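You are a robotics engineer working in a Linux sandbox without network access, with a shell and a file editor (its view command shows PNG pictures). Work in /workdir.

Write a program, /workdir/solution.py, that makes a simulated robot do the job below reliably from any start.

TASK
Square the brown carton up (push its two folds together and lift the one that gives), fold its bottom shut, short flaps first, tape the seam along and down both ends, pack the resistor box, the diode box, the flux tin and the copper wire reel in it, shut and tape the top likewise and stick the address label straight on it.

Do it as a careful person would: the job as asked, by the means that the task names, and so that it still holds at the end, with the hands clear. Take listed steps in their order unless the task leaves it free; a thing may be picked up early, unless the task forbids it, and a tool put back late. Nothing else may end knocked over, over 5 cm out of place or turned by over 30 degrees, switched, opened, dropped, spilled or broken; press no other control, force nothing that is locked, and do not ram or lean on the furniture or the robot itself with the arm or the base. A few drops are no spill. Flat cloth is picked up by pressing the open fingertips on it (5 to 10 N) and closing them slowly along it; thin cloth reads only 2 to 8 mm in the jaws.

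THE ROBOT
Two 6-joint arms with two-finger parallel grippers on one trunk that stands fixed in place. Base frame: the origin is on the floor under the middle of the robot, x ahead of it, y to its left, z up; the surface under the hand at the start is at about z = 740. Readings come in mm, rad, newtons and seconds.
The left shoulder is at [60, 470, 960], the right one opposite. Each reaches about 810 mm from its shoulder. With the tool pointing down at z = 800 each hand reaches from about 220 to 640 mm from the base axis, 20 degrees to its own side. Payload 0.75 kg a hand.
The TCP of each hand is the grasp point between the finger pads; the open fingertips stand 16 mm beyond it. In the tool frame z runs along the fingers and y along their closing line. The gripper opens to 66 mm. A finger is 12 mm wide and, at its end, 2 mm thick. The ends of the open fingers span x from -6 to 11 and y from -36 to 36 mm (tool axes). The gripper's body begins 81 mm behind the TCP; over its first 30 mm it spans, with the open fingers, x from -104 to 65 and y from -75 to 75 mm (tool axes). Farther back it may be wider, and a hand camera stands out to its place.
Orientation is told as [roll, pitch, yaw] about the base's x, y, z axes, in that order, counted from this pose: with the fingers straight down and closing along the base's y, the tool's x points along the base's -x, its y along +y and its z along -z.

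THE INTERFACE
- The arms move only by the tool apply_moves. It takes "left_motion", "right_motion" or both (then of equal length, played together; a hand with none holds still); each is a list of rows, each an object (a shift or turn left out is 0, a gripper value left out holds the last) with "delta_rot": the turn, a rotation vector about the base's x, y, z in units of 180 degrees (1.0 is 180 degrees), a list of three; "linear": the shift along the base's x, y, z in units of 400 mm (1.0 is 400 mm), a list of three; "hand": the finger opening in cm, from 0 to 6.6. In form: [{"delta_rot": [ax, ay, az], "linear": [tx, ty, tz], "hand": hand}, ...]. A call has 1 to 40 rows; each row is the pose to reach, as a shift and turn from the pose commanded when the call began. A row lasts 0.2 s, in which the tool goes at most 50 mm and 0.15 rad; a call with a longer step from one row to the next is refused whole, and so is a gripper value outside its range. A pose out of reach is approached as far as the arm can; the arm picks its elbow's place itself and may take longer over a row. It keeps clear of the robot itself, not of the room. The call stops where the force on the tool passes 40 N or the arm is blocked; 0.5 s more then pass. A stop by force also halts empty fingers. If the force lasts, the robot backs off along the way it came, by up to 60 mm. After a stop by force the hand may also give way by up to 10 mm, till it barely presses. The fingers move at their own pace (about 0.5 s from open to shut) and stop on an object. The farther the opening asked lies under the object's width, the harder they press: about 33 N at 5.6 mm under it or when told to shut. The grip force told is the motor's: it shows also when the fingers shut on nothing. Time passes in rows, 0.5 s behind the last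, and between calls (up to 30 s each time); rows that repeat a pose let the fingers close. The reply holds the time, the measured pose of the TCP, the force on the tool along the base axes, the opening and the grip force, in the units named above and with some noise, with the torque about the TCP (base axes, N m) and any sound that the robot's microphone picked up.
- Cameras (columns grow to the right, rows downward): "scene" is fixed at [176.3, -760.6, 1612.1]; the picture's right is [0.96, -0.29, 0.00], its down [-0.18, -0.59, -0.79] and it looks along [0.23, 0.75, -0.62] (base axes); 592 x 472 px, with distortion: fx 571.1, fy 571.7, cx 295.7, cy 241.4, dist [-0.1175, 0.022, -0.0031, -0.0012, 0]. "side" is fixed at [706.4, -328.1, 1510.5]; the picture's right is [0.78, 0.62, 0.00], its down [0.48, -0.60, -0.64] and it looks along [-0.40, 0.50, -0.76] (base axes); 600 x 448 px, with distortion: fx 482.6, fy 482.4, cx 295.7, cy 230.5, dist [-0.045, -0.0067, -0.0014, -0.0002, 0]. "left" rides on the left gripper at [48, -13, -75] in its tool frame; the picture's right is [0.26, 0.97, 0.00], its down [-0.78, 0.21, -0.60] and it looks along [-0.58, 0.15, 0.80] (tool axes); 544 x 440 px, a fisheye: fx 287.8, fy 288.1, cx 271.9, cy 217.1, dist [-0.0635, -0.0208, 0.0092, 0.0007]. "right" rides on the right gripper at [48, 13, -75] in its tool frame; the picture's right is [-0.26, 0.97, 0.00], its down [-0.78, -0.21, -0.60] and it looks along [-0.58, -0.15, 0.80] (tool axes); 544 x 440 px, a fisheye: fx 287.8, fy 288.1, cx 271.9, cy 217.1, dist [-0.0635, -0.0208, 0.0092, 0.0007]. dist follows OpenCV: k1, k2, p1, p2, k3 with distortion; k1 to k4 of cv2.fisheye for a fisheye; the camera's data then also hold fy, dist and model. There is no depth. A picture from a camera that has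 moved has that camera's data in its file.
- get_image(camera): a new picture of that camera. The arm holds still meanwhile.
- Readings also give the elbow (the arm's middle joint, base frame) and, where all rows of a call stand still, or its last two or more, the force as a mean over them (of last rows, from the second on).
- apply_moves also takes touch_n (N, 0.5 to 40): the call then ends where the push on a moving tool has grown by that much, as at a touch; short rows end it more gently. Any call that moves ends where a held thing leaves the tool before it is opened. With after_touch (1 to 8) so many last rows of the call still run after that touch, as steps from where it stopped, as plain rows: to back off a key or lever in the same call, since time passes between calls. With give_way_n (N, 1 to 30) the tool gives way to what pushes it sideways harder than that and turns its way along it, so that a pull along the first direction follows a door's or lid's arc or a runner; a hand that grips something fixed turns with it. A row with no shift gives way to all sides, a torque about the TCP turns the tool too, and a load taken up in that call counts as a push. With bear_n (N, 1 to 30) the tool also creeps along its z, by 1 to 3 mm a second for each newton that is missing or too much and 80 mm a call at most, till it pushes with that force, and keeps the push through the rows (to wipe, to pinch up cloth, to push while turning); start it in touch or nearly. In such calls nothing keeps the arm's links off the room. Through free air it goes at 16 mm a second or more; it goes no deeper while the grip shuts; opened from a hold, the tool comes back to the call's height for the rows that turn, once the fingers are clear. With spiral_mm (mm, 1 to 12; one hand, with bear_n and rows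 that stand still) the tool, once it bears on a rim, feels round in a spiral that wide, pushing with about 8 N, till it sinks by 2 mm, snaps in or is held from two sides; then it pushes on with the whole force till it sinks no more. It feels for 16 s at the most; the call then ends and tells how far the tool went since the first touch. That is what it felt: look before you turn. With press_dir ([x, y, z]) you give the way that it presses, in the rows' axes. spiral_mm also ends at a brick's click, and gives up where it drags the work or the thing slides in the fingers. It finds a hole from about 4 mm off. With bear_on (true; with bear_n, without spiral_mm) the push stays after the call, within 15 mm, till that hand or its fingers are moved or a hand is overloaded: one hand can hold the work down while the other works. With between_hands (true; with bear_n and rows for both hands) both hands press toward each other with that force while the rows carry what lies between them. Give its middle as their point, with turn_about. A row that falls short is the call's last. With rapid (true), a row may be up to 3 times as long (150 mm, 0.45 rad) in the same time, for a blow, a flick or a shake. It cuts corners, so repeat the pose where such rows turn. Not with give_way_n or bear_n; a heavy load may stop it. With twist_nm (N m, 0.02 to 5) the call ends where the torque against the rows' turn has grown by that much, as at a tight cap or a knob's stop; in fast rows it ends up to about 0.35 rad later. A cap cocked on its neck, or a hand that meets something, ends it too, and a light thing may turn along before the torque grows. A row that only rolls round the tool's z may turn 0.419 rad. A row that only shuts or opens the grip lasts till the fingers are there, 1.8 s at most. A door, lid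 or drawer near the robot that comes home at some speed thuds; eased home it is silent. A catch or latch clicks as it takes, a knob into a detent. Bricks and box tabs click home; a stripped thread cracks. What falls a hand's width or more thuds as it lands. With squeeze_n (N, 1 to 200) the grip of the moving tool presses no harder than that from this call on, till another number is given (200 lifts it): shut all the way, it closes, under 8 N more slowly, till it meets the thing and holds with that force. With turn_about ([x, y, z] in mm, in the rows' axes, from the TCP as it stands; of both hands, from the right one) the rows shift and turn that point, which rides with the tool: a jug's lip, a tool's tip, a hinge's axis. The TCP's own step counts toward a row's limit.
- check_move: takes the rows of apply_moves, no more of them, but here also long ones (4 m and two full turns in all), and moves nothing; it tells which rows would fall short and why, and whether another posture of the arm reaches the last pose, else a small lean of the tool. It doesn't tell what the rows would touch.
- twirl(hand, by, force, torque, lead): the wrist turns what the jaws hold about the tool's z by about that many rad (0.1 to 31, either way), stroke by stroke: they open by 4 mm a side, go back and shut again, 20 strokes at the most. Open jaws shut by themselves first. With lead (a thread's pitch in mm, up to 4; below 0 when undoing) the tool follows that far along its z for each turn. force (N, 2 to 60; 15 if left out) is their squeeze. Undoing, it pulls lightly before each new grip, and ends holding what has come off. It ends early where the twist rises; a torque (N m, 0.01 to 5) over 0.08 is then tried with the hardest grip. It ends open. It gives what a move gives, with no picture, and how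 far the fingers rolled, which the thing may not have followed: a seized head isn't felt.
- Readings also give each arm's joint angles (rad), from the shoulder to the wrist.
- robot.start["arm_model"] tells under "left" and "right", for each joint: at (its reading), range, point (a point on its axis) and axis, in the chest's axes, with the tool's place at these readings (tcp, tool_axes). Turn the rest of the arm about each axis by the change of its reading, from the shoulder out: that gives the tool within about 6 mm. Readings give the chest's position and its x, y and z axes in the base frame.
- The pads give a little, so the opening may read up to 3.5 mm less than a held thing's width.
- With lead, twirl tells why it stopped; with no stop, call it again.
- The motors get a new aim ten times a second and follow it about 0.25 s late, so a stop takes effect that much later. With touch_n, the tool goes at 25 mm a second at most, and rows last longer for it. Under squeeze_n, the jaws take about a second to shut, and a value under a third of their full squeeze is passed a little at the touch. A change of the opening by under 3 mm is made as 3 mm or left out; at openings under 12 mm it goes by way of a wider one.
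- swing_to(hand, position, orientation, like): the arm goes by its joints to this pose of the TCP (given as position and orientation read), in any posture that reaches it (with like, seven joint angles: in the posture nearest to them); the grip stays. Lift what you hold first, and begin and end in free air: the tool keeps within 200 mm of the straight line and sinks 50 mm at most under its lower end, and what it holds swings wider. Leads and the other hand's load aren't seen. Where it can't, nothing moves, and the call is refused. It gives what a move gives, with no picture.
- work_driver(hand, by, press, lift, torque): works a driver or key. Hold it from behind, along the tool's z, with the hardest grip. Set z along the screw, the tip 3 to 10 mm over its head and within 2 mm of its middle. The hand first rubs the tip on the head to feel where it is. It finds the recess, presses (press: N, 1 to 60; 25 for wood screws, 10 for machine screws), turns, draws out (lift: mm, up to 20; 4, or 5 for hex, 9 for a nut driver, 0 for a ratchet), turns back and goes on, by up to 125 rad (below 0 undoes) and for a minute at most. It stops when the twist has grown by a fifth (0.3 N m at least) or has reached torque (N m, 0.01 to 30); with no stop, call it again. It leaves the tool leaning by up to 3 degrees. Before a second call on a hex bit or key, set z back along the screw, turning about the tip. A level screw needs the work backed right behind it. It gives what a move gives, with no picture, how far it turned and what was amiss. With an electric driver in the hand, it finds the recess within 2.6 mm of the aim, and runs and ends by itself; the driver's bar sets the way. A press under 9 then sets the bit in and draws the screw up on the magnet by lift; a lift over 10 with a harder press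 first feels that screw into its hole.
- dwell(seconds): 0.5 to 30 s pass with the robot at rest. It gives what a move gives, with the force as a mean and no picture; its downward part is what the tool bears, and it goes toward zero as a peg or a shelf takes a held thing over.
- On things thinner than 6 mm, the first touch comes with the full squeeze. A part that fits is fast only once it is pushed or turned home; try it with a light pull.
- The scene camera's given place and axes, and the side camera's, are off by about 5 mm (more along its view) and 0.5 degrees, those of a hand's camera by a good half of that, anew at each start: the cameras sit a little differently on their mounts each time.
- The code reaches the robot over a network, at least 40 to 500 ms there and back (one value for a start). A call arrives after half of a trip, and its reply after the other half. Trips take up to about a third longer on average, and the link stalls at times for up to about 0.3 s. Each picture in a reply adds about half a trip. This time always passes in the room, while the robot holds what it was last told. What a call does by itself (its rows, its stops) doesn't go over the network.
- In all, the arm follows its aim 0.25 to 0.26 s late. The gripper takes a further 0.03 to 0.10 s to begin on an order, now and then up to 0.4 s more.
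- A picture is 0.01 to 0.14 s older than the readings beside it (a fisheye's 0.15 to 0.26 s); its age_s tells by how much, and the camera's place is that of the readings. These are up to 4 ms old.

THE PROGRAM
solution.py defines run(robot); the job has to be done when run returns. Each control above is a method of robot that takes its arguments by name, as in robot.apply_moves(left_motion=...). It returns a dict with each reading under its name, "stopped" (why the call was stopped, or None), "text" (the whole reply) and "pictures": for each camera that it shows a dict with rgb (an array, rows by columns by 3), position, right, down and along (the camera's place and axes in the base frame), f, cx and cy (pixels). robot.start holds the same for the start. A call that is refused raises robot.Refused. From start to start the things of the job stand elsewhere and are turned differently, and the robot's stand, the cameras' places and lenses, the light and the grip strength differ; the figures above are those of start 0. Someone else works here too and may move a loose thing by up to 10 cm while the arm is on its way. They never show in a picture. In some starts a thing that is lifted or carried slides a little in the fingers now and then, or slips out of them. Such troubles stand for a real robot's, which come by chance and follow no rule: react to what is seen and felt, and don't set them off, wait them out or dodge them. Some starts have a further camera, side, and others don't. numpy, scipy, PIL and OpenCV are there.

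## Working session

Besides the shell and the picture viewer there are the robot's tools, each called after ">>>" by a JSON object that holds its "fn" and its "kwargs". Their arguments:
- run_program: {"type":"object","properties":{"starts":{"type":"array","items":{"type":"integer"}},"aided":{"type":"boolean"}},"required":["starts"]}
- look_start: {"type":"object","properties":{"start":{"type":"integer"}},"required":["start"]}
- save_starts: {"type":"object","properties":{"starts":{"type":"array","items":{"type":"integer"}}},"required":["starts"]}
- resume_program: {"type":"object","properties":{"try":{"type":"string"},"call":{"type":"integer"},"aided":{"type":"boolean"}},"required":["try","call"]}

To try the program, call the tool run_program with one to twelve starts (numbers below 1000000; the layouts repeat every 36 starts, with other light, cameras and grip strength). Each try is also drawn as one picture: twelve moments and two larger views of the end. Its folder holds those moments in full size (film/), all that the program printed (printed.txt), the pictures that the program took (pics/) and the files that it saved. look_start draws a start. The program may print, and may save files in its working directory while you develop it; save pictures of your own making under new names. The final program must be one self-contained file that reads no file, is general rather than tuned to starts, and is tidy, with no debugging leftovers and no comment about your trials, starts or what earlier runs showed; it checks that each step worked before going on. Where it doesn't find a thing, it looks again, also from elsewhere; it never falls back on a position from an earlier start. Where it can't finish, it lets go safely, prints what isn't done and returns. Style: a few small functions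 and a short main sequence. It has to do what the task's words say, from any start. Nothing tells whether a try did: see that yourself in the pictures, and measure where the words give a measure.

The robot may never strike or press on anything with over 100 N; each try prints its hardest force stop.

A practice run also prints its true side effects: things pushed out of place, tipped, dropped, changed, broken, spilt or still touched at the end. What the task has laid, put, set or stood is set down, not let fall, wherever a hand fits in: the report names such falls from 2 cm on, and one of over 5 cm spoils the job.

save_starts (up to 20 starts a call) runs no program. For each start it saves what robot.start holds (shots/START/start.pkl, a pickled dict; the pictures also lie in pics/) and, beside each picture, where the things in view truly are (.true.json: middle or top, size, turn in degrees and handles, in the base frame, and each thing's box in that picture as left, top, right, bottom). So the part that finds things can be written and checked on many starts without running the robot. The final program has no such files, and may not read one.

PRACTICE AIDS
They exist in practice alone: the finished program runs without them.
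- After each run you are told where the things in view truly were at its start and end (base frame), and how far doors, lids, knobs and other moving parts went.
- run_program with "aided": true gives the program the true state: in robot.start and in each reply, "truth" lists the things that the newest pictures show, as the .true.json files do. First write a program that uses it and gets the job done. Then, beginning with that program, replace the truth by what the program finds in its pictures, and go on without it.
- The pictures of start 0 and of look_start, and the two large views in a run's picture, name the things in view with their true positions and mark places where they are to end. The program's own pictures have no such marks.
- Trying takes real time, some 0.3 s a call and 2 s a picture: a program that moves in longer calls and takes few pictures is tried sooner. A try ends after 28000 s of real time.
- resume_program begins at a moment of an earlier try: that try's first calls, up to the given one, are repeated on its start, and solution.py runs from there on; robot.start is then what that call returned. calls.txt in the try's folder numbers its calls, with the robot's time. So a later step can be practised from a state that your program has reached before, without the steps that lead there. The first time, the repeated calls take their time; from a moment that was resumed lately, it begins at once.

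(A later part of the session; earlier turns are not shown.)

```bash
cd /workdir && cat src/p1_core.py
```

```text
"""Square up, pack, tape and label a carton with two arms and their hand cameras.

Lengths are in mm, forces in N, joint angles in rad and all other angles in degrees.
A pose is a pair (position of the TCP, rotation matrix of the tool) in the base frame.
"""
import contextlib
import itertools

import cv2
import numpy as np
from scipy.spatial.transform import Rotation

HANDS = LEFT, RIGHT = 'left', 'right'
X, Y, Z = np.eye(3)
TABLE = 740.0
DOWN = np.diag([-1.0, 1.0, -1.0])
TIP = np.array([0.0, 0.0, 16.0])
OPEN = 66


class Setback(Exception):
    """A move was stopped or a check failed; the step may be tried again."""


class Unfinished(Exception):
    """A step has failed for good."""


# ---------------------------------------------------------------- geometry

def vec(*values):
    return np.array(values, float)


def norm(v):
    return np.linalg.norm(v, axis=-1)


def sin(angle):
    return np.sin(np.radians(angle))


def cos(angle):
    return np.cos(np.radians(angle))


def turn(axis, angle):
    return cv2.Rodrigues(axis * np.radians(angle))[0]


def turn_between(a, b):
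    return Rotation.from_matrix(b @ a.T).as_rotvec()


def aim(heading, tilt, spin=0):
    """The tool leaning from straight down toward a heading, then spun about its fingers."""
    return turn(Z, heading) @ turn(Y, -tilt) @ DOWN @ turn(Z, spin)


def at(point, R, local=TIP):
    """The pose that puts a point of the tool, by default its tip, on a point of the room."""
    return vec(*point) - R @ local, R


def raised(pose, dz):
    """A pose, or each pose of a station, moved up."""
    if isinstance(pose, dict):
        return {hand: raised(one, dz) for hand, one in pose.items()}
    return pose[0] + dz * Z, pose[1]


def blend(a, b, t):
    return a[0] + (b[0] - a[0]) * t, cv2.Rodrigues(turn_between(a[1], b[1]) * t)[0] @ a[1]


def steps_between(a, b, mm, rad):
    return int(np.ceil(max(1, norm(b[0] - a[0]) / mm, norm(turn_between(a[1], b[1])) / rad)))


class Place:
    """The frame of a thing on the table: its middle, its heading and its shape values."""

    def __init__(self, p, yaw, **shape):
        self.p, self.yaw, self.R, self.shape = vec(*p), yaw, turn(Z, yaw), shape

    def point(self, x, y, z):
        return self.p + self.R @ (x, y, z)

    def pose(self, point, R, local=TIP):
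        return at(self.point(*point), self.R @ R, local)

    def local(self, point):
        return (point - self.p) @ self.R

    def shifted(self, x=0, y=0, z=0, **shape):
        return Place(self.point(x, y, z), self.yaw, **{**self.shape, **shape})


# ---------------------------------------------------------------- the arms' model

SIDE = {LEFT: 1, RIGHT: -1}
SHOULDER = {LEFT: vec(60, 470, 960), RIGHT: vec(60, -470, 960)}
UPPER_ARM, FOREARM, WRIST_TO_TCP = vec(60, 0, 300), 300.0, 199.7
LOW = vec(-3.054, -1.815, 0.035, -3.054, -1.833, -3.054)
HIGH = vec(3.054, 1.222, 3.107, 3.054, 2.199, 3.054)
# How far each joint sags per N m of weight, and how far friction makes it trail.
SAG = vec(0, 3.6, 1.5, 12, 8, 0) / 1000
TRAIL, TRAIL_PER_NM = vec(2.4, 5, 5, 3, 3.5, 2) / 1000, vec(0, 2, 1.3, 0, 0, 0) / 1000
STIFFNESS = vec(130, 260, 260, 60, 60, 30)
# Balls (x, y, z, radius) that cover the gripper's body and cameras, in the tool frame.
BODY = np.array([(-8, y, -91, 22) for y in (-60, -30, 0, 30, 60)]
                + [(x, y, -91, 16) for x in (-25, 12) for y in (-62, 62)]
                + [(55, 0, -85, 24), (30, 0, -95, 20), (-95, 0, -118, 32), (-55, 0, -118, 18),
                   (0, 0, -130, 35), (0, 0, -165, 35)], float)
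FINGER = np.array([(3, 1, 12, 5), (3, 2, -5, 9), (0, 5, -28, 15), (0, 4, -55, 24)], float)


def chain(hand, q):
    """Joint axes, points on them, and the pose, for joint angles q."""
    deg = np.degrees(q) * vec(-SIDE[hand], 1, 1, -SIDE[hand], 1, -SIDE[hand])
    frames = list(itertools.accumulate(map(turn, (Z, Y, Y, Z, Y, Z), deg), np.matmul))
    axes = [F[:, 1] if k in (1, 2, 4) else -SIDE[hand] * F[:, 2] for k, F in enumerate(frames)]
    elbow = SHOULDER[hand] + frames[1] @ UPPER_ARM
    wrist = elbow + frames[2][:, 2] * FOREARM
    points = [SHOULDER[hand]] * 2 + [elbow] + [wrist] * 3
    return np.array(axes), np.array(points), wrist + frames[5][:, 2] * WRIST_TO_TCP, frames[5]


def forward(hand, q):
    return chain(hand, q)[2:]


def inverse(hand, pose, bend=1):
    """Joint angles for a pose, with the wrist bent the way that the sign of bend tells."""
    w = pose[0] - pose[1][:, 2] * WRIST_TO_TCP - SHOULDER[hand]
    heading, out, upper = np.arctan2(w[1], w[0]), norm(w[:2]), norm(UPPER_ARM)
    inner = (upper ** 2 + w @ w - FOREARM ** 2) / (2 * upper * norm(w))
    lean = np.arctan2(out, w[2]) - np.arccos(min(inner, 1))
    q2 = lean - np.arctan2(UPPER_ARM[0], UPPER_ARM[2])
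    q3 = (np.arctan2(out - upper * np.sin(lean), w[2] - upper * np.cos(lean)) - q2) % (2 * np.pi)
    M = (turn(Z, np.degrees(heading)) @ turn(Y, np.degrees(q2 + q3))).T @ pose[1]
    b, s = np.copysign(1, bend), -SIDE[hand]
    return vec(s * heading, q2, q3, s * np.arctan2(b * M[1, 2], b * M[0, 2]),
               b * np.arccos(np.clip(M[2, 2], -1, 1)), s * np.arctan2(b * M[2, 1], -b * M[2, 0]))


def leeway(q):
    """How far joint angles are from their limits, a straight elbow and a straight wrist."""
    return min((q - LOW).min(), (HIGH - q).min(), q[2] - 0.3, abs(q[4]) - 0.15)


def weight_torques(hand, q):
    axes, points, _, R = chain(hand, q)
    elbow, wrist = points[2:4]
    masses = ((0.8, 0.3 * points[0] + 0.7 * elbow, 1), (0.7, (elbow + wrist) / 2, 2),
              (0.8, wrist + R @ (-8, 0, 91), 4))
    return sum(-9.81e-3 * kg * np.cross(axes, centre - points)[:, 2] * (np.arange(6) <= last)
               for kg, centre, last in masses)


def hand_balls(pose, width=OPEN):
    finger = FINGER + (0, width / 2, 0, 0)
    balls = np.vstack([BODY, finger, finger * (1, -1, 1, 1)])
    return np.c_[pose[0] + balls[:, :3] @ pose[1].T, balls[:, 3]]


def arm_balls(hand, q):
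    axes, points, p, R = chain(hand, q)
    upper = points[2] - points[0]
    corner = points[0] + 0.96 * upper - 0.19 * np.cross(axes[1], upper)
    links = np.vstack([np.linspace(points[3], points[2], 7), corner, (corner + points[0]) / 2])
    return np.vstack([hand_balls((p, R)), np.c_[links, np.full(len(links), 40)]])


# ---------------------------------------------------------------- free paths

# Blocks (middle, axes, half sizes) to travel clear of: all that lies on the table or on the
# robot's plate, the wall on the left, the leaning cards, the robot's rear frame and bases.
ROOM = [(vec(400, 0, 700), np.eye(3), vec(900, 900, 135)),
        (vec(0, 740, 900), np.eye(3), vec(900, 100, 900)),
        (vec(760, 0, 800), turn(Y, 20), vec(100, 900, 280)),
        (vec(-215, 0, 900), np.eye(3), vec(100, 300, 900))]
REST = {LEFT: at((330, 430, 1080), aim(-30, 15)), RIGHT: at((300, -170, 1020), aim(50, 30))}
BASES = [(p - 55 * Z, np.eye(3), vec(70, 70, 90)) for p in SHOULDER.values()]


def clearance(balls, blocks):
    return min(((norm(np.maximum(abs((balls[:, :3] - p) @ R) - half, 0)) - balls[:, 3]).min()
                for p, R, half in blocks), default=np.inf)


def joint_path(knots, step):
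    return np.vstack([np.linspace(a, b, int(abs(b - a).max() / step) + 2)[1:]
                      for a, b in zip(knots, knots[1:])])


def route(room, start, goal):
    """Knots in joint space from start to goal, bent where room(q) tells of too little clearance."""
    def cost(knots):
        return sum(max(0, min(25, *(r - 3 + 40 * abs(q - e).max() for e, r in ends)) - room(q)) ** 2
                   for q in joint_path(knots, 0.1))

    ends, rng = [(start, room(start)), (goal, room(goal))], np.random.default_rng(0)
    best = np.linspace(start, goal, 5)
    lowest = cost(best)
    for _ in range(300):
        if lowest < 10:
            break
        trial = best.copy()
        trial[1:4] += np.outer(rng.integers(0, 2, 3), rng.normal(0, rng.choice((0.05, 0.15, 0.3)), 6))
        price = cost(trial)
        if price < lowest:
            best, lowest = trial, price
    return best


# ---------------------------------------------------------------- moving the arms

class Arm:
    """One arm. Its goals are true poses; what it is told makes up for offsets, sag and friction."""

    def __init__(self, rig, hand):
        self.rig, self.hand = rig, hand
        self.offsets, self.mount = np.zeros(6), np.zeros(6)
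        self.heading, self.learned = np.zeros(6), np.zeros((2, 6))
        self.push, self.lever, self.weight = np.zeros(3), TIP, 0
        self.goal, self.q, self.told = self.pose(), self.joints(), self.reading()

    def read(self, name):
        return self.rig.last[f'{self.hand}_{name}']

    def reading(self):
        return vec(*self.read('position')), Rotation.from_euler('xyz', self.read('orientation')).as_matrix() @ DOWN

    def joints(self):
        return np.delete(self.read('joint angles'), 2)

    def width(self):
        return self.read('gripper_width')

    def pose(self):
        (p, R), q = self.reading(), self.joints()
        (p0, R0), (p1, R1) = forward(self.hand, q), forward(self.hand, q + self.offsets)
        return p + p1 - p0, R1 @ R0.T @ R

    def tip(self, local=TIP):
        p, R = self.pose()
        return p + R @ local

    def error(self):
        """The way to the goal: mm, and rad as mm on a lever of 200."""
        p, R = self.pose()
        return np.r_[self.goal[0] - p, 200 * turn_between(R, self.goal[1])]

    def order(self, pose):
        """Take a pose as the goal and work out what the motors have to be told for it."""
        q = inverse(self.hand, pose, self.q[4])
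        self.heading = np.clip(self.heading + (q - self.q) / 0.004, -1, 1)
        self.learned *= np.exp(-abs(q - self.q).max())
        self.q, self.goal, load = q, pose, weight_torques(self.hand, q)
        axes, points, p, R = chain(self.hand, q)
        work = (np.cross(axes, p + R @ self.lever - points) @ self.push
                + np.cross(axes, p + R @ TIP - points)[:, 2] * self.weight)
        lead = (work / 1000 / STIFFNESS - SAG * load + self.heading * (TRAIL + TRAIL_PER_NM * abs(load))
                + (self.learned[0] * (1 - self.heading) + self.learned[1] * (1 + self.heading)) / 2)
        p1, R1 = forward(self.hand, q - self.offsets + lead)
        return pose[0] + p1 - p, R1 @ R.T @ pose[1]

    def learn(self):
        """Move the edges of each joint's friction band by the error that is left."""
        axes, points, p, _ = chain(self.hand, self.q)
        J = np.vstack([np.cross(axes, p - points).T, 200 * axes.T])
        miss = J.T @ np.linalg.solve(J @ J.T + 400 * np.eye(6), self.error())
        for j in np.flatnonzero(abs(miss) > 0.0015):
            edge, before = int(miss[j] > 0), self.heading[j]
            self.heading[j] = np.sign(miss[j])
            if before * self.heading[j] > 0.5:
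                self.learned[edge, j] += miss[j]
            else:
                self.learned[edge, j] += miss[j] / 2
                self.learned[1 - edge, j] += miss[j] * abs(before)
        self.learned = np.clip(self.learned, -0.04, 0.04)

    def swing(self, pose, bend):
        """Go by the joints, which also makes the commanded pose known."""
        self.q, self.heading = inverse(self.hand, pose, bend), np.zeros(6)
        p, R = self.order(pose)
        self.rig.call('swing_to', hand=self.hand, position=list(p), like=list(np.insert(self.q, 2, 0)),
                      orientation=list(Rotation.from_matrix(R @ DOWN).as_euler('xyz')))
        self.told = p, R

    def anchor(self):
        """Stop pushing and take the place where the hand stands as its goal."""
        self.push = np.zeros(3)
        try:
            self.swing(self.pose(), self.joints()[4])
        except Setback:
            self.told = self.reading()

    def go(self, *poses, push=None, exact=False, **options):
        if push is not None:
            self.push = vec(*push)
        self.rig.move({self.hand: poses}, **options)
        if exact:
            self.rig.settle(self.hand)

    def shift(self, x=0, y=0, z=0, **options):
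        self.go((self.goal[0] + (x, y, z), self.goal[1]), **options)

    def grip(self, width, hold=2):
        self.go(self.goal, width=width, hold=hold)

    def gauge(self):
        """A function of joint angles: the clearance from the room, the carton, the other arm and the limits."""
        other, = (arm_balls(arm.hand, arm.q) for arm in self.rig.arms.values() if arm is not self)
        blocks = ROOM + self.rig.blocks

        def room(q):
            balls = arm_balls(self.hand, q)
            apart = norm(balls[:, None, :3] - other[:, :3]) - balls[:, None, 3] - other[:, 3]
            return min(clearance(balls, blocks), clearance(balls[:-2], BASES), apart.min(), 15 + 200 * leeway(q))
        return room

    def travel(self, pose, width=None):
        """Go through free air."""
        self.push = np.zeros(3)
        goal = inverse(self.hand, pose, self.q[4])
        if abs(goal - self.q).max() > 0.001 or width and abs(width - self.width()) > 3:
            path = joint_path(route(self.gauge(), self.q, goal), 0.13)
            self.go(*[forward(self.hand, q) for q in path], width=width, mm=46, rad=0.14)


class Rig:
    """Both arms, the newest readings and what is known of the things on the table."""

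    def __init__(self, robot):
        self.robot, self.last = robot, dict(robot.start)
        self.arms = {hand: Arm(self, hand) for hand in HANDS}
        self.left, self.right = self.arms.values()
        self.carton = self.seen = self.survey = self.gun = self.gun_home = self.grip = None
        self.blind, self.known, self.holding, self.sounds = {}, {}, set(), ''

    @property
    def blocks(self):
        return [block_of(self.carton)] if self.carton else []

    def call(self, name, **arguments):
        try:
            self.last.update(getattr(self.robot, name)(**arguments))
        except self.robot.Refused as refusal:
            raise Setback(f'{name} was refused: {refusal}') from None
        self.sounds += ''.join(line for line in self.last['text'].split('\n') if 'heard' in line)

    def wait(self, seconds):
        self.call('dwell', seconds=seconds)

    def move(self, paths, width=None, mm=30, rad=0.11, hold=0):
        """Lead hands through their lists of poses together, at mm and rad a row."""
        arms = [self.arms[hand] for hand in paths]
        rows = [[arm.told for arm in arms]]
        for goals in zip(*paths.values()):
            legs = [(arm.goal, goal) for arm, goal in zip(arms, goals)]
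            count = max(steps_between(*leg, mm, rad) for leg in legs)
            for i in range(1, count + 1):
                jumps = list(zip(rows[-1], [arm.order(blend(*leg, i / count)) for arm, leg in zip(arms, legs)]))
                parts = max(steps_between(*jump, 48, 0.145) for jump in jumps)
                rows += [[blend(*jump, k / parts) for jump in jumps] for k in range(1, parts + 1)]
        rows = rows[1:] + rows[-1:] * hold
        for i in range(0, len(rows), 40):
            self.send(arms, rows[i:i + 40], width if isinstance(width, dict) else dict.fromkeys(paths, width))

    def send(self, arms, rows, widths):
        motions = {}
        for arm, poses in zip(arms, zip(*rows)):
            jaws = {} if widths[arm.hand] is None else {'hand': widths[arm.hand] / 10}
            motions[f'{arm.hand}_motion'] = [
                dict(linear=list((p - arm.told[0]) / 400), **jaws,
                     delta_rot=list(turn_between(arm.told[1], R) / np.pi)) for p, R in poses]
            arm.told = poses[-1]
        try:
            self.call('apply_moves', **motions)
            if self.last['stopped'] or 'out of reach' in self.last['text']:
                raise Setback(self.last['stopped'] or 'a pose was out of reach')
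        except Setback:
            for arm in self.arms.values():
                arm.anchor()
            raise

    def go(self, *stations, exact=False, **options):
        """Move one hand or both through stations, each given as {hand: pose}."""
        self.move({hand: [station[hand] for station in stations] for hand in stations[0]}, **options)
        if exact:
            self.settle(*stations[0])

    def travel(self, station, width=None):
        """Bring the hands of a station to their poses, and any other free hand to its rest."""
        for hand in sorted(set(HANDS) - self.holding, key=lambda hand: (hand in station, hand)):
            self.arms[hand].travel(station.get(hand, REST[hand]), width if hand in station else None)

    def settle(self, *hands):
        """Work off what friction has left of the way, in free air."""
        for _ in range(4):
            errors = {hand: self.arms[hand].error() for hand in hands}
            off = [hand for hand, e in errors.items() if norm(e[:3]) > 1.5 or norm(e[3:]) > 2.4]
            if not off:
                return
            for hand in off:
                self.arms[hand].learn()
            self.move({hand: [self.arms[hand].goal] for hand in off}, hold=1)
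```

```bash
cd /workdir && sed -n 1,400p src/p4_steps.py
```

```text
# ---------------------------------------------------------------- steps that check themselves

def require(condition, complaint):
    if not condition:
        raise Setback(complaint)


def withdraw(g):
    """Put the tape gun back if it is held, let go of all else and lift both hands clear."""
    for act in (put_gun_back, release, release):
        try:
            act(g)
        except Setback as why:
            print(f'while letting go: {why}')


def release(g):
    g.seen = g.survey = None
    g.holding.clear()
    for arm in g.arms.values():
        arm.anchor()
        arm.weight = 0
        if arm.gauge()(arm.q) < 10:
            arm.grip(min(OPEN, arm.width() + 15))
            p, R = arm.goal
            arm.go((p - 35 * R[:, 2] + 5 * Z, R), (p - 50 * R[:, 2] + 60 * Z, R), mm=10)


def step(name, tries=3):
    """Make a function a step of the job, which is begun afresh after a setback."""
    def decorate(act):
        def attempt(g, *arguments):
            for _ in range(tries):
                try:
                    return act(g, *arguments)
                except Setback as why:
                    print(f'{name.format(*arguments)}: {why}')
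                    withdraw(g)
            raise Unfinished(name.format(*arguments))
        return attempt
    return decorate


@step('calibrate the arms')
def calibrate(g):
    views = []
    for hand, poses in CALIBRATION.items():
        for pose in poses:
            g.travel({hand: (vec(*pose[:3]), aim(*pose[3:]))}, OPEN)
            views.append(photograph(g.arms[hand]))
        g.blind[hand] = blind_spots(views[-len(poses):])
    errors, share = fit_errors(views)
    require(share > 0.25, 'the pictures do not agree')
    for arm, error in zip(g.arms.values(), errors):
        arm.offsets, arm.mount = np.split(error, 2)
        arm.anchor()


# ---------------------------------------------------------------- the goods

def grasp(good, heading, tilt):
    """The pose that takes a good from above, across its width, toward its far end."""
    length, width, height = good.shape['size']
    ahead = turn(Z, heading) @ ((length - width) / 3 + 5, 0, height / 2 - 14)
    return at(good.p + ahead, aim(heading, tilt))


def obstacles(g, name):
    return [block_of(g.known[other]) for other in g.known if other != name] + g.blocks


def best_grasp(hand, good, blocks):
    """The clearance and the heading and tilt of the grasp that has the most room."""
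    length, width, _ = good.shape['size']

    def room(heading, tilt):
        pose = grasp(good, heading, tilt)
        reach = min(leeway(inverse(hand, raised(pose, dz))) for dz in (0, 110))
        return min(clearance(hand_balls(pose, min(OPEN, width + 18)), blocks), 12, 400 * reach - 24)

    headings = good.yaw + np.arange(0, 360, 180 if length > width else 15)
    ways = [(room(*way), *way) for way in itertools.product(headings, (12, 20, 28, 36))]
    return max(ways, key=lambda way: way[0] - abs(way[2] - 20) / 8)


def pick(g, arm, name):
    """Lift a good, after a last look from just above it. Returns the tilt that it is held at."""
    for _ in range(3):
        before = g.known[name]
        _, heading, tilt = best_grasp(arm.hand, before, obstacles(g, name))
        g.travel({arm.hand: raised(grasp(before, heading, tilt), 110)}, OPEN)
        good = find_good(g, name, arm)
        swung = (good.yaw - before.yaw + 90) % 180 - 90
        if norm(good.p - before.p) < 15 and abs(swung) < 12:
            break
    else:
        raise Setback('it does not stay in its place')
    pose, width = grasp(good, heading + swung, tilt), good.shape['size'][1]
    g.survey = None
    arm.go(raised(pose, 40), width=min(OPEN, width + 18), exact=True)
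    arm.go(pose, mm=12, exact=True)
    arm.grip(0)
    require(abs(arm.width() - width) < 6, 'it is not in the fingers')
    arm.go(raised(pose, 110))
    return tilt


def set_down(arm, pose, above):
    arm.travel(raised(pose, above))
    arm.go(raised(pose, 45), exact=True)
    arm.go(raised(pose, 1), mm=8, hold=1)
    arm.grip(min(OPEN, arm.width() + 11), hold=3)
    arm.go(raised(pose, 40), mm=10)
    arm.go(raised(pose, above))


def flat_spot(g):
    """Where the flat carton is opened: as far left as the tape gun leaves room for a finger."""
    return Place((368, min(g.gun.p[1] - 280, 288), 745), 0)


def in_the_way(g, points):
    """Whether any point lies under the flat carton, the finger at its right fold or the standing carton."""
    x, y = (points - flat_spot(g).point(0, -185, 0))[:, :2].T
    corner = 46 + 0.3 * abs(points[:, 0] - 342)
    return np.any(((y > -12) | (abs(x) < 22) & (y > -62) | (points[:, 1] > corner)) & (x < 185))


def is_awkward(g, name):
    """Whether a good is in the way, or out of the reach of the left hand, which is to pack it."""
    good = g.known[name]
    return in_the_way(g, outline(good, 0)) or best_grasp(LEFT, good, [])[0] < 0


def parking_spot(g, good, others, corner):
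    """The free spot farthest to the right that the left hand can take a good from, or None."""
    spots = [Place(corner + (x, y, good.p[2]), yaw, **good.shape) for x in range(30, 330, 7)
             for y in range(30, 330, 7) for yaw in (-90, -60, -120, -30, 0)]
    for spot in sorted(spots, key=lambda spot: norm(spot.p - good.p * (1, 0, 1) + 150 * Y) + abs(spot.yaw + 80) / 4):
        rim = outline(spot, 4)
        if ((rim > corner).all() and not in_the_way(g, rim) and clearance(np.c_[rim, np.zeros(len(rim))], others) > 3
                and best_grasp(LEFT, spot, others)[0] > 1):
            return spot


@step('move the {} out of the way')
def park(g, name, corner):
    """Returns False if there is no room for the good as yet."""
    good = find_good(g, name)
    others = obstacles(g, name)
    spot = parking_spot(g, good, others, corner)
    if spot is None:
        return False
    if norm(spot.p - good.p) > 8 or is_awkward(g, name):
        hand = max(HANDS, key=lambda hand: min(best_grasp(hand, place, others)[0] for place in (good, spot)))
        pick(g, g.arms[hand], name)
        set_down(g.arms[hand], grasp(spot, *best_grasp(hand, spot, others)[1:]), 110)
        g.known[name] = spot
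        require(norm(find_good(g, name, g.arms[hand]).p - spot.p) < 15, 'it is not where it was put')
    return True


def clear_table(g):
    """Park the goods that are in the way, and move the others closer together if they need the room."""
    find_gun(g)
    find_carton(g)
    find_label(g)
    corner = np.min([find_good(g, name).p for name in GOODS], axis=0) * (1, 1, 0) - (40, 50, 0)
    for other in reversed(GOODS):
        waiting = [name for name in GOODS if is_awkward(g, name)]
        if all([park(g, name, corner) for name in waiting]):
            return
        park(g, other, corner)


# ---------------------------------------------------------------- squaring up

def drag(g, flat, goal):
    """Slide the flat carton under pressing fingertips, so far off its middle that it also turns."""
    def turn_left(y):
        lever, way = flat.R @ (0, y, 0), goal.point(0, y, 0) - flat.point(0, y, 0)
        return abs(goal.yaw - flat.yaw - np.cross(lever, way)[2] / 500)

    y = min(range(-140, 141, 10), key=turn_left)
    way = goal.point(0, y, 0) - flat.point(0, y, 0)
    g.travel({LEFT: flat.pose((0, y, 110), aim(0, 0))}, 20)
    g.left.go(flat.pose((0, y, 22), aim(0, 0)), exact=True)
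    g.left.go(flat.pose((0, y, 3), aim(0, 0)), push=(0, 0, -10), mm=5, hold=1)
    g.left.go(goal.pose((0, y, 3), aim(0, 0)), push=way * 4 / max(norm(way), 20) - 10 * Z, mm=8, rad=0.04, hold=1)
    g.left.shift(z=100, push=(0, 0, 0))
    g.carton = goal.shifted(**flat.shape)


def lay_ready(g):
    for _ in range(5):
        flat, goal = find_carton(g), flat_spot(g)
        x, y, _ = goal.local(flat.p)
        if abs(x) < 14 and abs(y) < 8 and abs(flat.yaw) < 5:
            return flat
        drag(g, flat, goal)
    raise Setback('the flat carton does not slide into place')


def fold_cage(floor, hand, y, z, tilt=30, heading=85, grip=11):
    """Fingertips a little apart: the rear one is on the table when the front one meets the fold."""
    if hand == LEFT:
        return floor.pose((0, y, z + 4), aim(-90, tilt - 2, -90), vec(3, -5, 16))
    return floor.pose((0, y, z + 11), aim(heading, tilt, 90), vec(3, grip, 16))


def cage_folds(g, floor):
    """Feel for the table beside both folds and close in on them. Returns each hand's own floor."""
    def cages(out, up):
        return {hand: fold_cage(floors[hand], hand, SIDE[hand] * (185 + out), up) for hand in HANDS}

    def feel(axis):
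        for hand, pose in cages(0, 0).items():
            floors[hand] = floors[hand].shifted(*(g.arms[hand].tip() - pose[0] - pose[1] @ TIP) @ floor.R * axis)

    floors = dict.fromkeys(HANDS, floor)
    g.travel(cages(15, 105))
    g.go(cages(12, 20), width={LEFT: 6, RIGHT: 18}, exact=True)
    g.left.push = g.right.push = -4 * Z
    g.go(cages(10, -3), mm=5, hold=1)
    feel(Z)
    for force in (6, 11):
        g.left.push, g.right.push = floor.R @ (0, -force, -2), floor.R @ (0, force, -2)
        g.go(cages(-2, -1), mm=4, hold=1)
    feel(Y)
    return floors


def press_folds(g, floors, lift, shear, force, left_tilt=30):
    """Push the folds together along their diagonal, the right one lifted. Returns what is short of it."""
    diagonal = norm(vec(220 + 150 * cos(shear), 150 * sin(shear)))
    span = np.sqrt(diagonal ** 2 - lift ** 2)
    along = floors[LEFT].R @ (0, -span, lift) * force / diagonal
    g.left.push, g.right.push = along * (1, 1, 0), -along * (1, 1, 0.5)
    g.go({LEFT: fold_cage(floors[LEFT], LEFT, span - 185, 2 * (lift > 50), left_tilt),
          RIGHT: fold_cage(floors[RIGHT], RIGHT, -185, lift)}, mm=8, hold=1)
    return (g.right.error() - g.left.error())[:3] @ floors[LEFT].R[:, 1]


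def pop(g, floors):
    """Lift the right fold and push till the carton gives and stands square."""
    for lift, shear, force in ((6, 2, 10), (20, 2, 10), (20, 2, 14), (20, 2, 18), (42, 17, 12)):
        require(press_folds(g, floors, lift, shear, force) > -13, 'a finger has slipped off its fold')
    require(press_folds(g, floors, 72, 29, 6) < 7, 'neither fold gives')
    for way in ((105, 47, 4, 30), (127, 62, 3, 30), (140, 75, 3, 38), (142, 87, 3, 47)):
        press_folds(g, floors, *way)


def overfold(g, floor):
    """Lead the right fold over the top to the creases' stop and ease it back."""
    def arc(shear, up=0):
        return fold_cage(floor, RIGHT, -182 - 150 * cos(shear), 150 * sin(shear) - 13 + up,
                         np.interp(shear, (90, 135), (30, 46)), np.interp(shear, (90, 135), (85, 68)),
                         np.interp(shear, (110, 135), (11, 4.5)))

    g.right.go(arc(90), push=(0, 2, -10), hold=1)
    p, R = g.left.goal
    g.left.go((p + (0, 30, 30), R), (p + (0, 75, 200), R), push=(0, 0, 0))
    for shear in (100, 110, 120, 128, 135, 138):
        g.right.go(arc(shear), push=(0, 3, np.interp(shear, (100, 135), (-10, -4))), mm=8)
    g.right.go(*[arc(shear, up) for shear, up in ((125, 6), (110, 9), (100, 10), (90, 12), (82, 12))],
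               push=(0, 0, 0), mm=6)
    g.right.shift(-10, -30, 40)


@step('square the carton up')
def square_up(g):
    flat = lay_ready(g)
    floors = cage_folds(g, flat.shifted(z=TABLE - flat.p[2]))
    pop(g, floors)
    g.carton = flat.shifted(3, -50, 74, shear=83)
    overfold(g, floors[RIGHT])
    require(find_carton(g).shape['shear'] > 72, 'it has sprung back')


def stand_up(g, grip, slant, goal, swivel):
    """Take the upper flap that points at the robot and stand the carton up by it, at the goal."""
    box = g.carton
    jaws = turn(Z, slant) @ np.array([Y, Z, X]).T

    def pose(pitch, along, round_by, lift=15):
        middle = box.p + (goal.p - box.p) * along
        middle[2] = TABLE + lift + (box.p[2] - TABLE) * cos(pitch) + (goal.p[2] - TABLE) * sin(pitch)
        place = Place(middle, box.yaw + (goal.yaw + swivel - box.yaw) * round_by)
        return place.pose(turn(Y, pitch) @ (grip + 6 * (1 - along) * Z),
                          turn(Y, pitch) @ jaws @ turn(X, 15 * (1 - round_by)))

    p, R = pose(0, 0, 0, 0)
    before = p - 68 * turn(Z, box.yaw + slant) @ X, R
    g.travel({LEFT: raised(before, 45)}, 60)
    g.left.go(before, exact=True)
    g.left.go((p, R), mm=12, exact=True)
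    g.left.grip(0)
    require(g.left.width() > 1, 'the flap is not in the fingers')
    g.left.go(*[pose(*way) for way in ((0, 0, 0), (20, 0.15, 0), (40, 0.4, 0.05), (60, 0.7, 0.25), (75, 0.9, 0.5),
                                       (85, 1, 0.75), (90, 1, 1))], mm=15, exact=True)
    g.left.go(pose(90, 1, 1, -2), mm=5, hold=1)
    g.carton = goal


# ---------------------------------------------------------------- folding the flaps

def on_flap(box, flap, angle, off, R, radius, aside=0):
    """The tip at a radius from a flap's hinge and a distance off its outer face."""
    outward, reach, height = HINGES[flap]
    point = (outward * (reach - radius * sin(angle) + off * cos(angle)) + aside * abs(np.cross(Z, outward))
             + Z * (height + radius * cos(angle) + off * sin(angle)))
    return box.pose(point, R)


def fold(g, station, start, end, width):
    """Push flaps from one angle to another; station(angle, off) gives the hands' poses."""
    g.travel(raised(station(start, 45), 60), width)
    g.go(station(start, 45), station(start, 25), exact=True)
    g.go(*[station(angle, 5) for angle in np.linspace(start, end, 7)], mm=8, hold=10)
    g.go(station(end - 20, 10), station(70, 10), station(45, 10), mm=8)
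    g.go(raised(station(30, 35), 50))


def expect(g, **flaps):
    g.carton = g.carton.shifted(**flaps)


def clamp(g):
    """Hold the standing carton by its right long flap."""
    pose = beside(g.carton, RIGHT).pose((-30, -77, 96), aim(0, 48))
    g.right.travel(raised(pose, 70), 50)
    g.right.go(raised(pose, 45), exact=True)
    g.right.go(pose, mm=12, exact=True)
    g.right.grip(0)
    require(g.right.width() > 1, 'the flap is not in the fingers')
    g.holding.add(RIGHT)


def unclamp(g, arm):
    arm.grip(40)
    arm.shift(z=80)
    g.holding.discard(arm.hand)


def crease(g, flap):
    """Straddle a short flap and its wall and squeeze, so that the flap stays down."""
    box, end = g.carton, HINGES[flap][0][0]

    def pose(inward, z):
        return box.pose((end * (109.5 - inward), -22, 47 + z), aim(-90, 10))

    g.travel({LEFT: pose(12, 100)}, OPEN)
    g.left.go(pose(12, 55), exact=True)
    g.left.go(pose(8, 10), pose(3, -27), mm=10, hold=1)
    with contextlib.suppress(Setback):
        g.left.grip(10, hold=5)
    g.wait(5)
    g.left.go(pose(3, -27), width=OPEN, hold=3)
    g.left.go(pose(8, 0), pose(10, 25), mm=5)
    g.left.go(pose(10, 100))
    expect(g, **{flap: 94})


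@step('stand the carton on its top flaps')
def stand_on_top(g):
    find_carton(g)
    stand_up(g, vec(-100, -25, 77), 15, carton_at((382, 186, 866), 32, shear=85), 90)
    g.holding.add(LEFT)


@step('push the short bottom flaps in', tries=1)
def push_shorts_singly(g):
    """The open tube would shear, so one hand holds a long flap while the other pushes."""
    box = beside(find_carton(g), LEFT)
    fold(g, lambda angle, off: {RIGHT: on_flap(box, 'near', angle, off, aim(20, 50), 58, 50)}, 0, 120, 0)
    expect(g, near=60)
    clamp(g)
    unclamp(g, g.left)
    box = beside(find_carton(g), RIGHT)
    fold(g, lambda angle, off: {LEFT: on_flap(box, 'far', angle, off, aim(-90, 20), 58, -48)}, 0, 105, 0)
    expect(g, far=55)
    find_carton(g)
    crease(g, 'far')
    unclamp(g, g.right)


def push_shorts(g, box):
    def station(angle, off):
        radius = np.interp(angle, (0, 60, 100), (62, 58, 48))
        return {LEFT: on_flap(box, 'far', angle, off, aim(0, -10), radius),
                RIGHT: on_flap(box, 'near', angle, off, aim(28, 60), radius)}

    fold(g, station, min(box.shape['near'], box.shape['far']), 108, 0)
    expect(g, near=max(56, box.shape['near']), far=max(56, box.shape['far']))


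@step('fold the short flaps', tries=4)
def fold_shorts(g):
```

```bash
cd /workdir && sed -n 400,770p src/p4_steps.py
```

```text
def fold_shorts(g):
    box = find_carton(g)
    if min(box.shape['near'], box.shape['far']) < 45:
        push_shorts(g, box)
    for flap in ('far', 'near'):
        if find_carton(g).shape[flap] < 87:
            crease(g, flap)
    box = find_carton(g)
    require(min(box.shape['near'], box.shape['far']) > 85, 'they spring back')


@step('fold the long flaps')
def fold_longs(g):
    box = find_carton(g)

    def station(angle, off):
        radius = np.interp(angle, (0, 90), (62, 46))
        return {LEFT: on_flap(box, 'left', angle, off, aim(-90, 28), radius, -45),
                RIGHT: on_flap(box, 'right', angle, off, aim(62, 62), radius, -45)}

    fold(g, station, min(box.shape['left'], box.shape['right']), 100, 60)
    expect(g, left=47, right=47)
    box = find_carton(g)
    require(min(box.shape['left'], box.shape['right']) > 38, 'they spring back')


# ---------------------------------------------------------------- moving the carton about

def on_wall(hand, box, roll, lean, inward):
    """Both fingertips on a long wall, their line rolled in it, the tool leaning up off its normal."""
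    R = turn(Y, roll) @ aim(-90 * SIDE[hand], 90 - lean)
    return box.pose((0, SIDE[hand] * (79 - inward + 5.5 * sin(lean)), 0), R, vec(3.5, 0, 16))


def squeeze(g, box, force):
    g.left.push, g.right.push = -force * box.R[:, 1], force * box.R[:, 1]


def sidestep(box, y, yaw):
    """The carton moved square to its long walls till its middle is at y, and turned."""
    way = turn(Z, (box.yaw + yaw) / 2) @ Y
    return Place(box.p + way * (y - box.p[1]) / way[1], yaw, **box.shape)


def shove(g, box, goal):
    """Push the carton to the right by its left wall."""
    def pose(place, inward):
        return raised(on_wall(LEFT, place, 0, 50, inward), 10)

    g.travel({LEFT: raised(pose(box, -35), 90)}, OPEN)
    g.left.go(pose(box, -20), exact=True)
    g.left.go(pose(box, 0), pose(goal, 0), mm=7, hold=1)
    g.left.go(pose(goal, -25), raised(pose(goal, -40), 90), mm=15)
    g.carton = goal


def steer(g, box, goal):
    """Lead the carton between both hands."""
    def station(place, inward, up=10):
        return raised({LEFT: on_wall(LEFT, place, 15, 50, inward),
                       RIGHT: on_wall(RIGHT, place, -place.yaw, 50, inward)}, up)

    g.travel(station(box, -35, 100), OPEN)
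    g.go(station(box, -20), exact=True)
    squeeze(g, box, 3)
    g.go(station(box, 1), station(goal, 1), mm=6, rad=0.04, hold=1)
    squeeze(g, box, 0)
    g.go(station(goal, -25), station(goal, -45, 110), mm=15)
    g.carton = goal


def sweep(g, box, goal, wall, side):
    """Push the carton to one side by a wall at that y, reaching down from above."""
    def pose(place, back, z):
        R = aim(-90, -8 if side > 0 else 20)
        return place.pose((0, wall - side * back, z), R, vec(9 if side > 0 else -2, 0, 16))

    g.travel({LEFT: pose(box, 30, 150)}, OPEN)
    g.left.go(pose(box, 22, 70), exact=True)
    g.left.go(pose(box, 16, 28), pose(box, 0, 28), pose(goal, 0, 28), mm=9, hold=1)
    g.left.go(pose(goal, 22, 40), pose(goal, 30, 150), mm=15)
    g.carton = goal


def nudge(g, box, way):
    """Push the carton along its length by an end wall."""
    end = -np.sign(way)

    def pose(out, z):
        return box.pose((end * (114 + out), 0, z), aim(90 + 90 * end, 15), vec(-2, 0, 16))

    g.travel({LEFT: pose(35, 140)}, OPEN)
    g.left.go(pose(20, 60), exact=True)
    g.left.go(pose(14, 15), pose(0, 15), pose(-abs(way), 15), mm=8, hold=1)
    g.left.go(pose(25 - abs(way), 30), pose(40 - abs(way), 140), mm=15)
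    g.carton = box.shifted(way)


@step('set the carton straight', tries=4)
def line_up(g):
    box = find_carton(g)
    if box.p[1] > 215:
        shove(g, box, sidestep(box, 195, box.yaw))
        box = find_carton(g)
    ahead = sidestep(box, 186, 35).p[0] - 378
    if abs(ahead) > 11:
        nudge(g, box, -ahead * cos((box.yaw + 35) / 2))
        box = find_carton(g)
    if abs(box.p[1] - 186) > 10 or abs(box.yaw - 35) > 4:
        steer(g, box, sidestep(box, 186, 35))
        box = find_carton(g)
    require(abs(box.p[1] - 186) < 14 and abs(box.yaw - 35) < 6, 'it does not follow')


@step('tip the carton over')
def tip_over(g):
    """Pinch the carton by its long walls and roll it onto an end wall, its open top to the robot."""
    box = find_carton(g)
    if abs(box.yaw) > 6:
        steer(g, box, sidestep(box, 200, 0))
    box = find_carton(g).shifted(-20, 0, 14)
    keys = np.array([(*box.p, box.yaw, 0), (*box.p + 20 * Z, box.yaw, 0), (410, 200, 962, 0, 10),
                     (410, 200, 962, 0, 75), (410, 200, 910, 0, 90), (410, 200, 872, 0, 90)])

    def station(key, inward, up=0):
        return {hand: on_wall(hand, Place(key[:3] + up * Z, key[3]), key[4], 5 - key[4] / 18, inward)
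                for hand in HANDS}

    g.travel(station(keys[0], -30))
    g.go(station(keys[0], -12), width={LEFT: OPEN, RIGHT: 0}, hold=2, exact=True)
    squeeze(g, box, 8)
    g.go(station(keys[0], 3), mm=4, hold=2)
    g.go(*[station(a + (b - a) * t, 3) for a, b in zip(keys, keys[1:]) for t in (1 / 3, 2 / 3, 1)],
         mm=8, rad=0.06, hold=1)
    squeeze(g, box, 0)
    g.carton = carton_at((396, 200, 854), 0, lie='on end', closed=True)
    g.go(station(keys[-1], -15), mm=4)
    g.go(station(keys[-1], -60, 160))
    find_carton(g)


@step('stand the carton on its bottom')
def stand_on_bottom(g):
    find_carton(g)
    stand_up(g, vec(-96, 0, 112), 10, carton_at((385, 182, 792.5), 32, closed=True), 0)
    unclamp(g, g.left)
    find_carton(g)


# ---------------------------------------------------------------- packing

@step('open the long flaps wide')
def splay(g):
    box = find_carton(g)

    def station(angle, off):
        return {LEFT: on_flap(box, 'left', angle, -off, aim(0, -10), 56),
                RIGHT: on_flap(box, 'right', angle, -off, aim(5, 45), 56)}

    start = max(box.shape['left'], box.shape['right'])
    g.travel(raised(station(start, 28), 70), 0)
    g.go(raised(station(start, 28), 35), exact=True)
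    g.go(station(start, 25), *[station(angle, 3) for angle in np.linspace(start, -100, 11)], mm=6, hold=10)
    g.go(station(-70, 8), station(-50, 8), raised(station(-40, 20), 70), mm=10)
    expect(g, left=-50, right=-50)
    box = find_carton(g)
    require(max(box.shape['left'], box.shape['right']) < -40, 'they spring back')


@step('move the open carton')
def haul(g, y, yaw):
    box = find_carton(g)
    side = np.sign(y - box.p[1])
    sweep(g, box, sidestep(box, y, yaw), 75 * side, side)
    require(abs(find_carton(g).p[1] - y) < 15, 'it does not follow')


# Each good's corner of the carton: toward its far end and toward its left wall.
SLOTS = dict(zip(GOODS, ((-1, -1), (1, -1), (-1, 1), (1, 1))))


@step('pack the {}')
def pack(g, name):
    length, width, height = GOODS[name]
    end, side = SLOTS[name]
    box = find_carton(g)
    pick(g, g.left, name)
    tip = 34 * end, side * (76 - length / 2 + (length - width) / 3), 748 + height - 14 - box.p[2]
    set_down(g.left, box.pose(tip, turn(Y, -10 * end) @ aim(90 * side - 12 * (side > 0), 20)), 190)
    del g.known[name]
    expect(g)


def pack_all(g):
    splay(g)
    haul(g, 285, 5)
    for name in GOODS:
        pack(g, name)
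    haul(g, 184, 30)


# ---------------------------------------------------------------- taping

def hold_down(g, box):
    """Press both long flaps shut with the right hand's open fingertips."""
    pose = box.pose((-20, 0, 55), aim(25, 45), vec(7, 0, 16))
    g.travel({RIGHT: raised(pose, 80)}, 65)
    g.right.go(raised(pose, 55), exact=True)
    g.right.go(raised(pose, 2), mm=8)
    g.right.go(raised(pose, -3), push=(0, 0, -14), hold=3)
    g.holding.add(RIGHT)
    expect(g, left=90, right=90)


def take_gun(g):
    """Grip the handle, raise the gun on its nose and let it swing in the jaws till it hangs down."""
    gun, arm = find_gun(g), g.left
    g.gun_home = g.gun_home or gun
    g.travel({LEFT: gun.pose((-88, -39, 160), aim(0, 0))}, 45)
    arm.go(gun.pose((-88, -19, 21), aim(0, 0)), exact=True)
    arm.go(gun.pose((-88, -19, -8), aim(0, 0)), mm=10, exact=True)
    arm.grip(0)
    require(17 < arm.width() < 27, 'the handle is not in the fingers')
    arm.weight = 3
    arm.go(*[gun.pose(vec(138, -19, -29) + turn(Y, angle) @ (-226, 0, 37), aim(0, np.interp(angle, (10, 50), (0, 20))),
                      np.zeros(3)) for angle in (10, 20, 30, 40, 50, 60, 68)], mm=15)
    arm.weight, g.grip = 4.5, hanging(88)
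    arm.go((vec(480, 500, 1100), aim(-15, 20)), (vec(440, 400, 1190), aim(-55, 35)), mm=20)
    tilt = 56
    for _ in range(4):
        arm.go((vec(440, 400, 1200), aim(-55, tilt)), mm=20, hold=2)
        arm.go((vec(470, 380, 1190), aim(-63, tilt - 24)), mm=20, exact=True)
        angle = find_gun_in_hand(g)[0]
        if angle > 117:
            return
        tilt += min(122 - angle, 12)
    raise Setback('the tape gun does not swing round')


def put_gun_back(g):
    """Set the gun on its nose and lay it down where it was first taken from."""
    arm, home = g.left, g.gun_home
    if g.grip is None or arm.width() < 15:
        g.grip = None
        return
    angle, roller = g.grip
    reach = gun_axes(angle).T @ (roller - TIP)

    def pose(slope, up=0):
        tip = vec(160, -51, up - 29) + turn(Y, slope) @ (vec(-11, 0, 29) - reach)
        return home.pose(np.maximum(tip, (-200, -200, -20)), aim(0, (angle - 78) * (slope / 78) ** 1.5))

    arm.shift(z=max(1, 1000 - arm.tip(roller)[2]), push=(0, 0, 0))
    arm.go((vec(440, 400, 1190), aim(-45, angle - 87)), pose(78, 100), pose(78, 25), mm=20, exact=True)
    arm.weight = 1
    arm.go(*[pose(slope) for slope in (78, 65, 50, 35, 20, 10, 0)], mm=8, hold=1)
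    arm.weight, g.grip = 0, None
    arm.grip(45)
    arm.shift(0, -10, 150)


def roll_tape(g, box):
    """One pass: up the far wall, along the seam and down the near wall, then cut."""
    arm, top = g.left, box.shifted(z=55)

    def pose(x, z, lean, y=0):
        """The roller's place from the middle of the top, and the gun's lean."""
        angle, roller = g.grip
        return top.pose((x, y, z), turn(Y, lean) @ np.array([-Z, X, -Y]).T @ gun_axes(angle).T, roller)

    def roll(*points, **options):
        g.sounds = ''
        arm.go(*[pose(*point) for point in points], **options)
        return g.sounds.count('rip')

    arm.lever = g.grip[1]
    roll((145, 20, 17, 100), (140, -35, 17, 45), (135, -45, 17), mm=20, exact=True)
    find_gun_in_hand(g)
    laid = roll((85, -45, 17), mm=5, hold=2)
    laid += roll((85, 0, 17), (85, 20, 17), (80, 22, 17), (68, 16, 17), mm=3.5, hold=1)
    laid += roll((68, 11, 15), push=(0, 0, -9), mm=4, hold=3)
    laid += roll((35, 11, 10), mm=5, hold=1)
    require(laid >= 4, 'the tape does not catch')
    side = top.pose((-20, -60, 0), aim(55, 48))
    g.right.shift(z=25, push=(0, 0, 0))
    g.right.go(raised(side, 25), width=20, exact=True)
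    g.right.go(raised(side, 2), mm=6)
    g.right.go(raised(side, -3), push=(0, 0, -16), hold=3)
    roll((-40, 11, -5), (-112, 11, -18), mm=5, hold=1)
    roll((-122, 16, -30), (-138, 8, -56), push=(0, 0, 0), mm=5, hold=1)
    roll((-138, -3, -56), exact=True)
    find_gun_in_hand(g)
    roll((-100, -3, -56), mm=4, hold=2)
    roll((-100, -48, -56), mm=4, hold=2)
    roll((-105, -48, -38), mm=4, rad=0.04, hold=2)
    roll((-150, -45, -38), mm=5, hold=1)
    roll((-165, 45, -35), mm=8, hold=1)
    arm.lever = TIP


@step('tape the seam')
def tape(g):
    line_up(g)
    hold_down(g, g.carton)
    box = find_carton(g)
    take_gun(g)
    roll_tape(g, box)
    g.right.shift(0, -30, 60, push=(0, 0, 0))
    g.holding.clear()
    g.right.travel(REST[RIGHT])
    put_gun_back(g)
    require(is_taped(g), 'the tape does not cover the seam and both ends')


def shut(g):
    fold_shorts(g)
    fold_longs(g)
    tape(g)


# ---------------------------------------------------------------- the label

def label_pose(label, x=0, y=0, z=0):
    """The right hand's flat pinch on the free end of a label."""
    return label.pose((x - 42, y - 15, z), turn(Y, 20) @ aim(50, 90, -90))


def take_label(g):
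    g.survey = None
    label, arm = find_label(g), g.right
    g.travel({})
    arm.swing(label_pose(label, -45, -45, 120), -1)
    arm.go(label_pose(label, -35, -40, 15), width=24, exact=True)
    arm.go(label_pose(label, -20, -24, 3), mm=6, exact=True)
    arm.go(label_pose(label), mm=5, exact=True)
    arm.grip(0)
    arm.go(*[label_pose(label, x, 0, z) for x, z in ((-5, 8), (-12, 25), (-25, 50), (-40, 90), (-40, 130))], mm=6)
    g.holding.add(RIGHT)


def lay_label(g, spot):
    def finger(x, z):
        return spot.pose((x, 0, z), aim(-80, 10))

    g.right.go(label_pose(spot, 12, 0, 100), label_pose(spot, 12, 0, 70), exact=True)
    g.right.go(*[label_pose(spot, x, 0, z) for x, z in ((12, 55), (8, 40), (4, 25), (1, 12), (0, 8))], mm=4, hold=1)
    g.left.travel(finger(25, 100), 40)
    g.left.go(finger(25, 25), exact=True)
    g.left.go(finger(25, -2), push=(0, 0, -8), mm=5, hold=3)
    g.right.grip(12)
    g.right.go(label_pose(spot, -25, -30, 8), mm=4)
    g.right.go(label_pose(spot, -60, -90, 60), label_pose(spot, -60, -120, 140))
    g.holding.clear()
    g.left.go(finger(25, 15), finger(-35, 15), push=(0, 0, 0))
    g.left.go(finger(-35, -2), push=(0, 0, -8), mm=5, hold=3)
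    g.left.go(finger(-35, 100), push=(0, 0, 0))
    g.right.swing(REST[RIGHT], 1)


@step('stick the label on')
def stick_label(g):
    box = find_carton(g)
    box = find_carton(g)
    take_label(g)
    lay_label(g, box.shifted(0, -32, 54))
```

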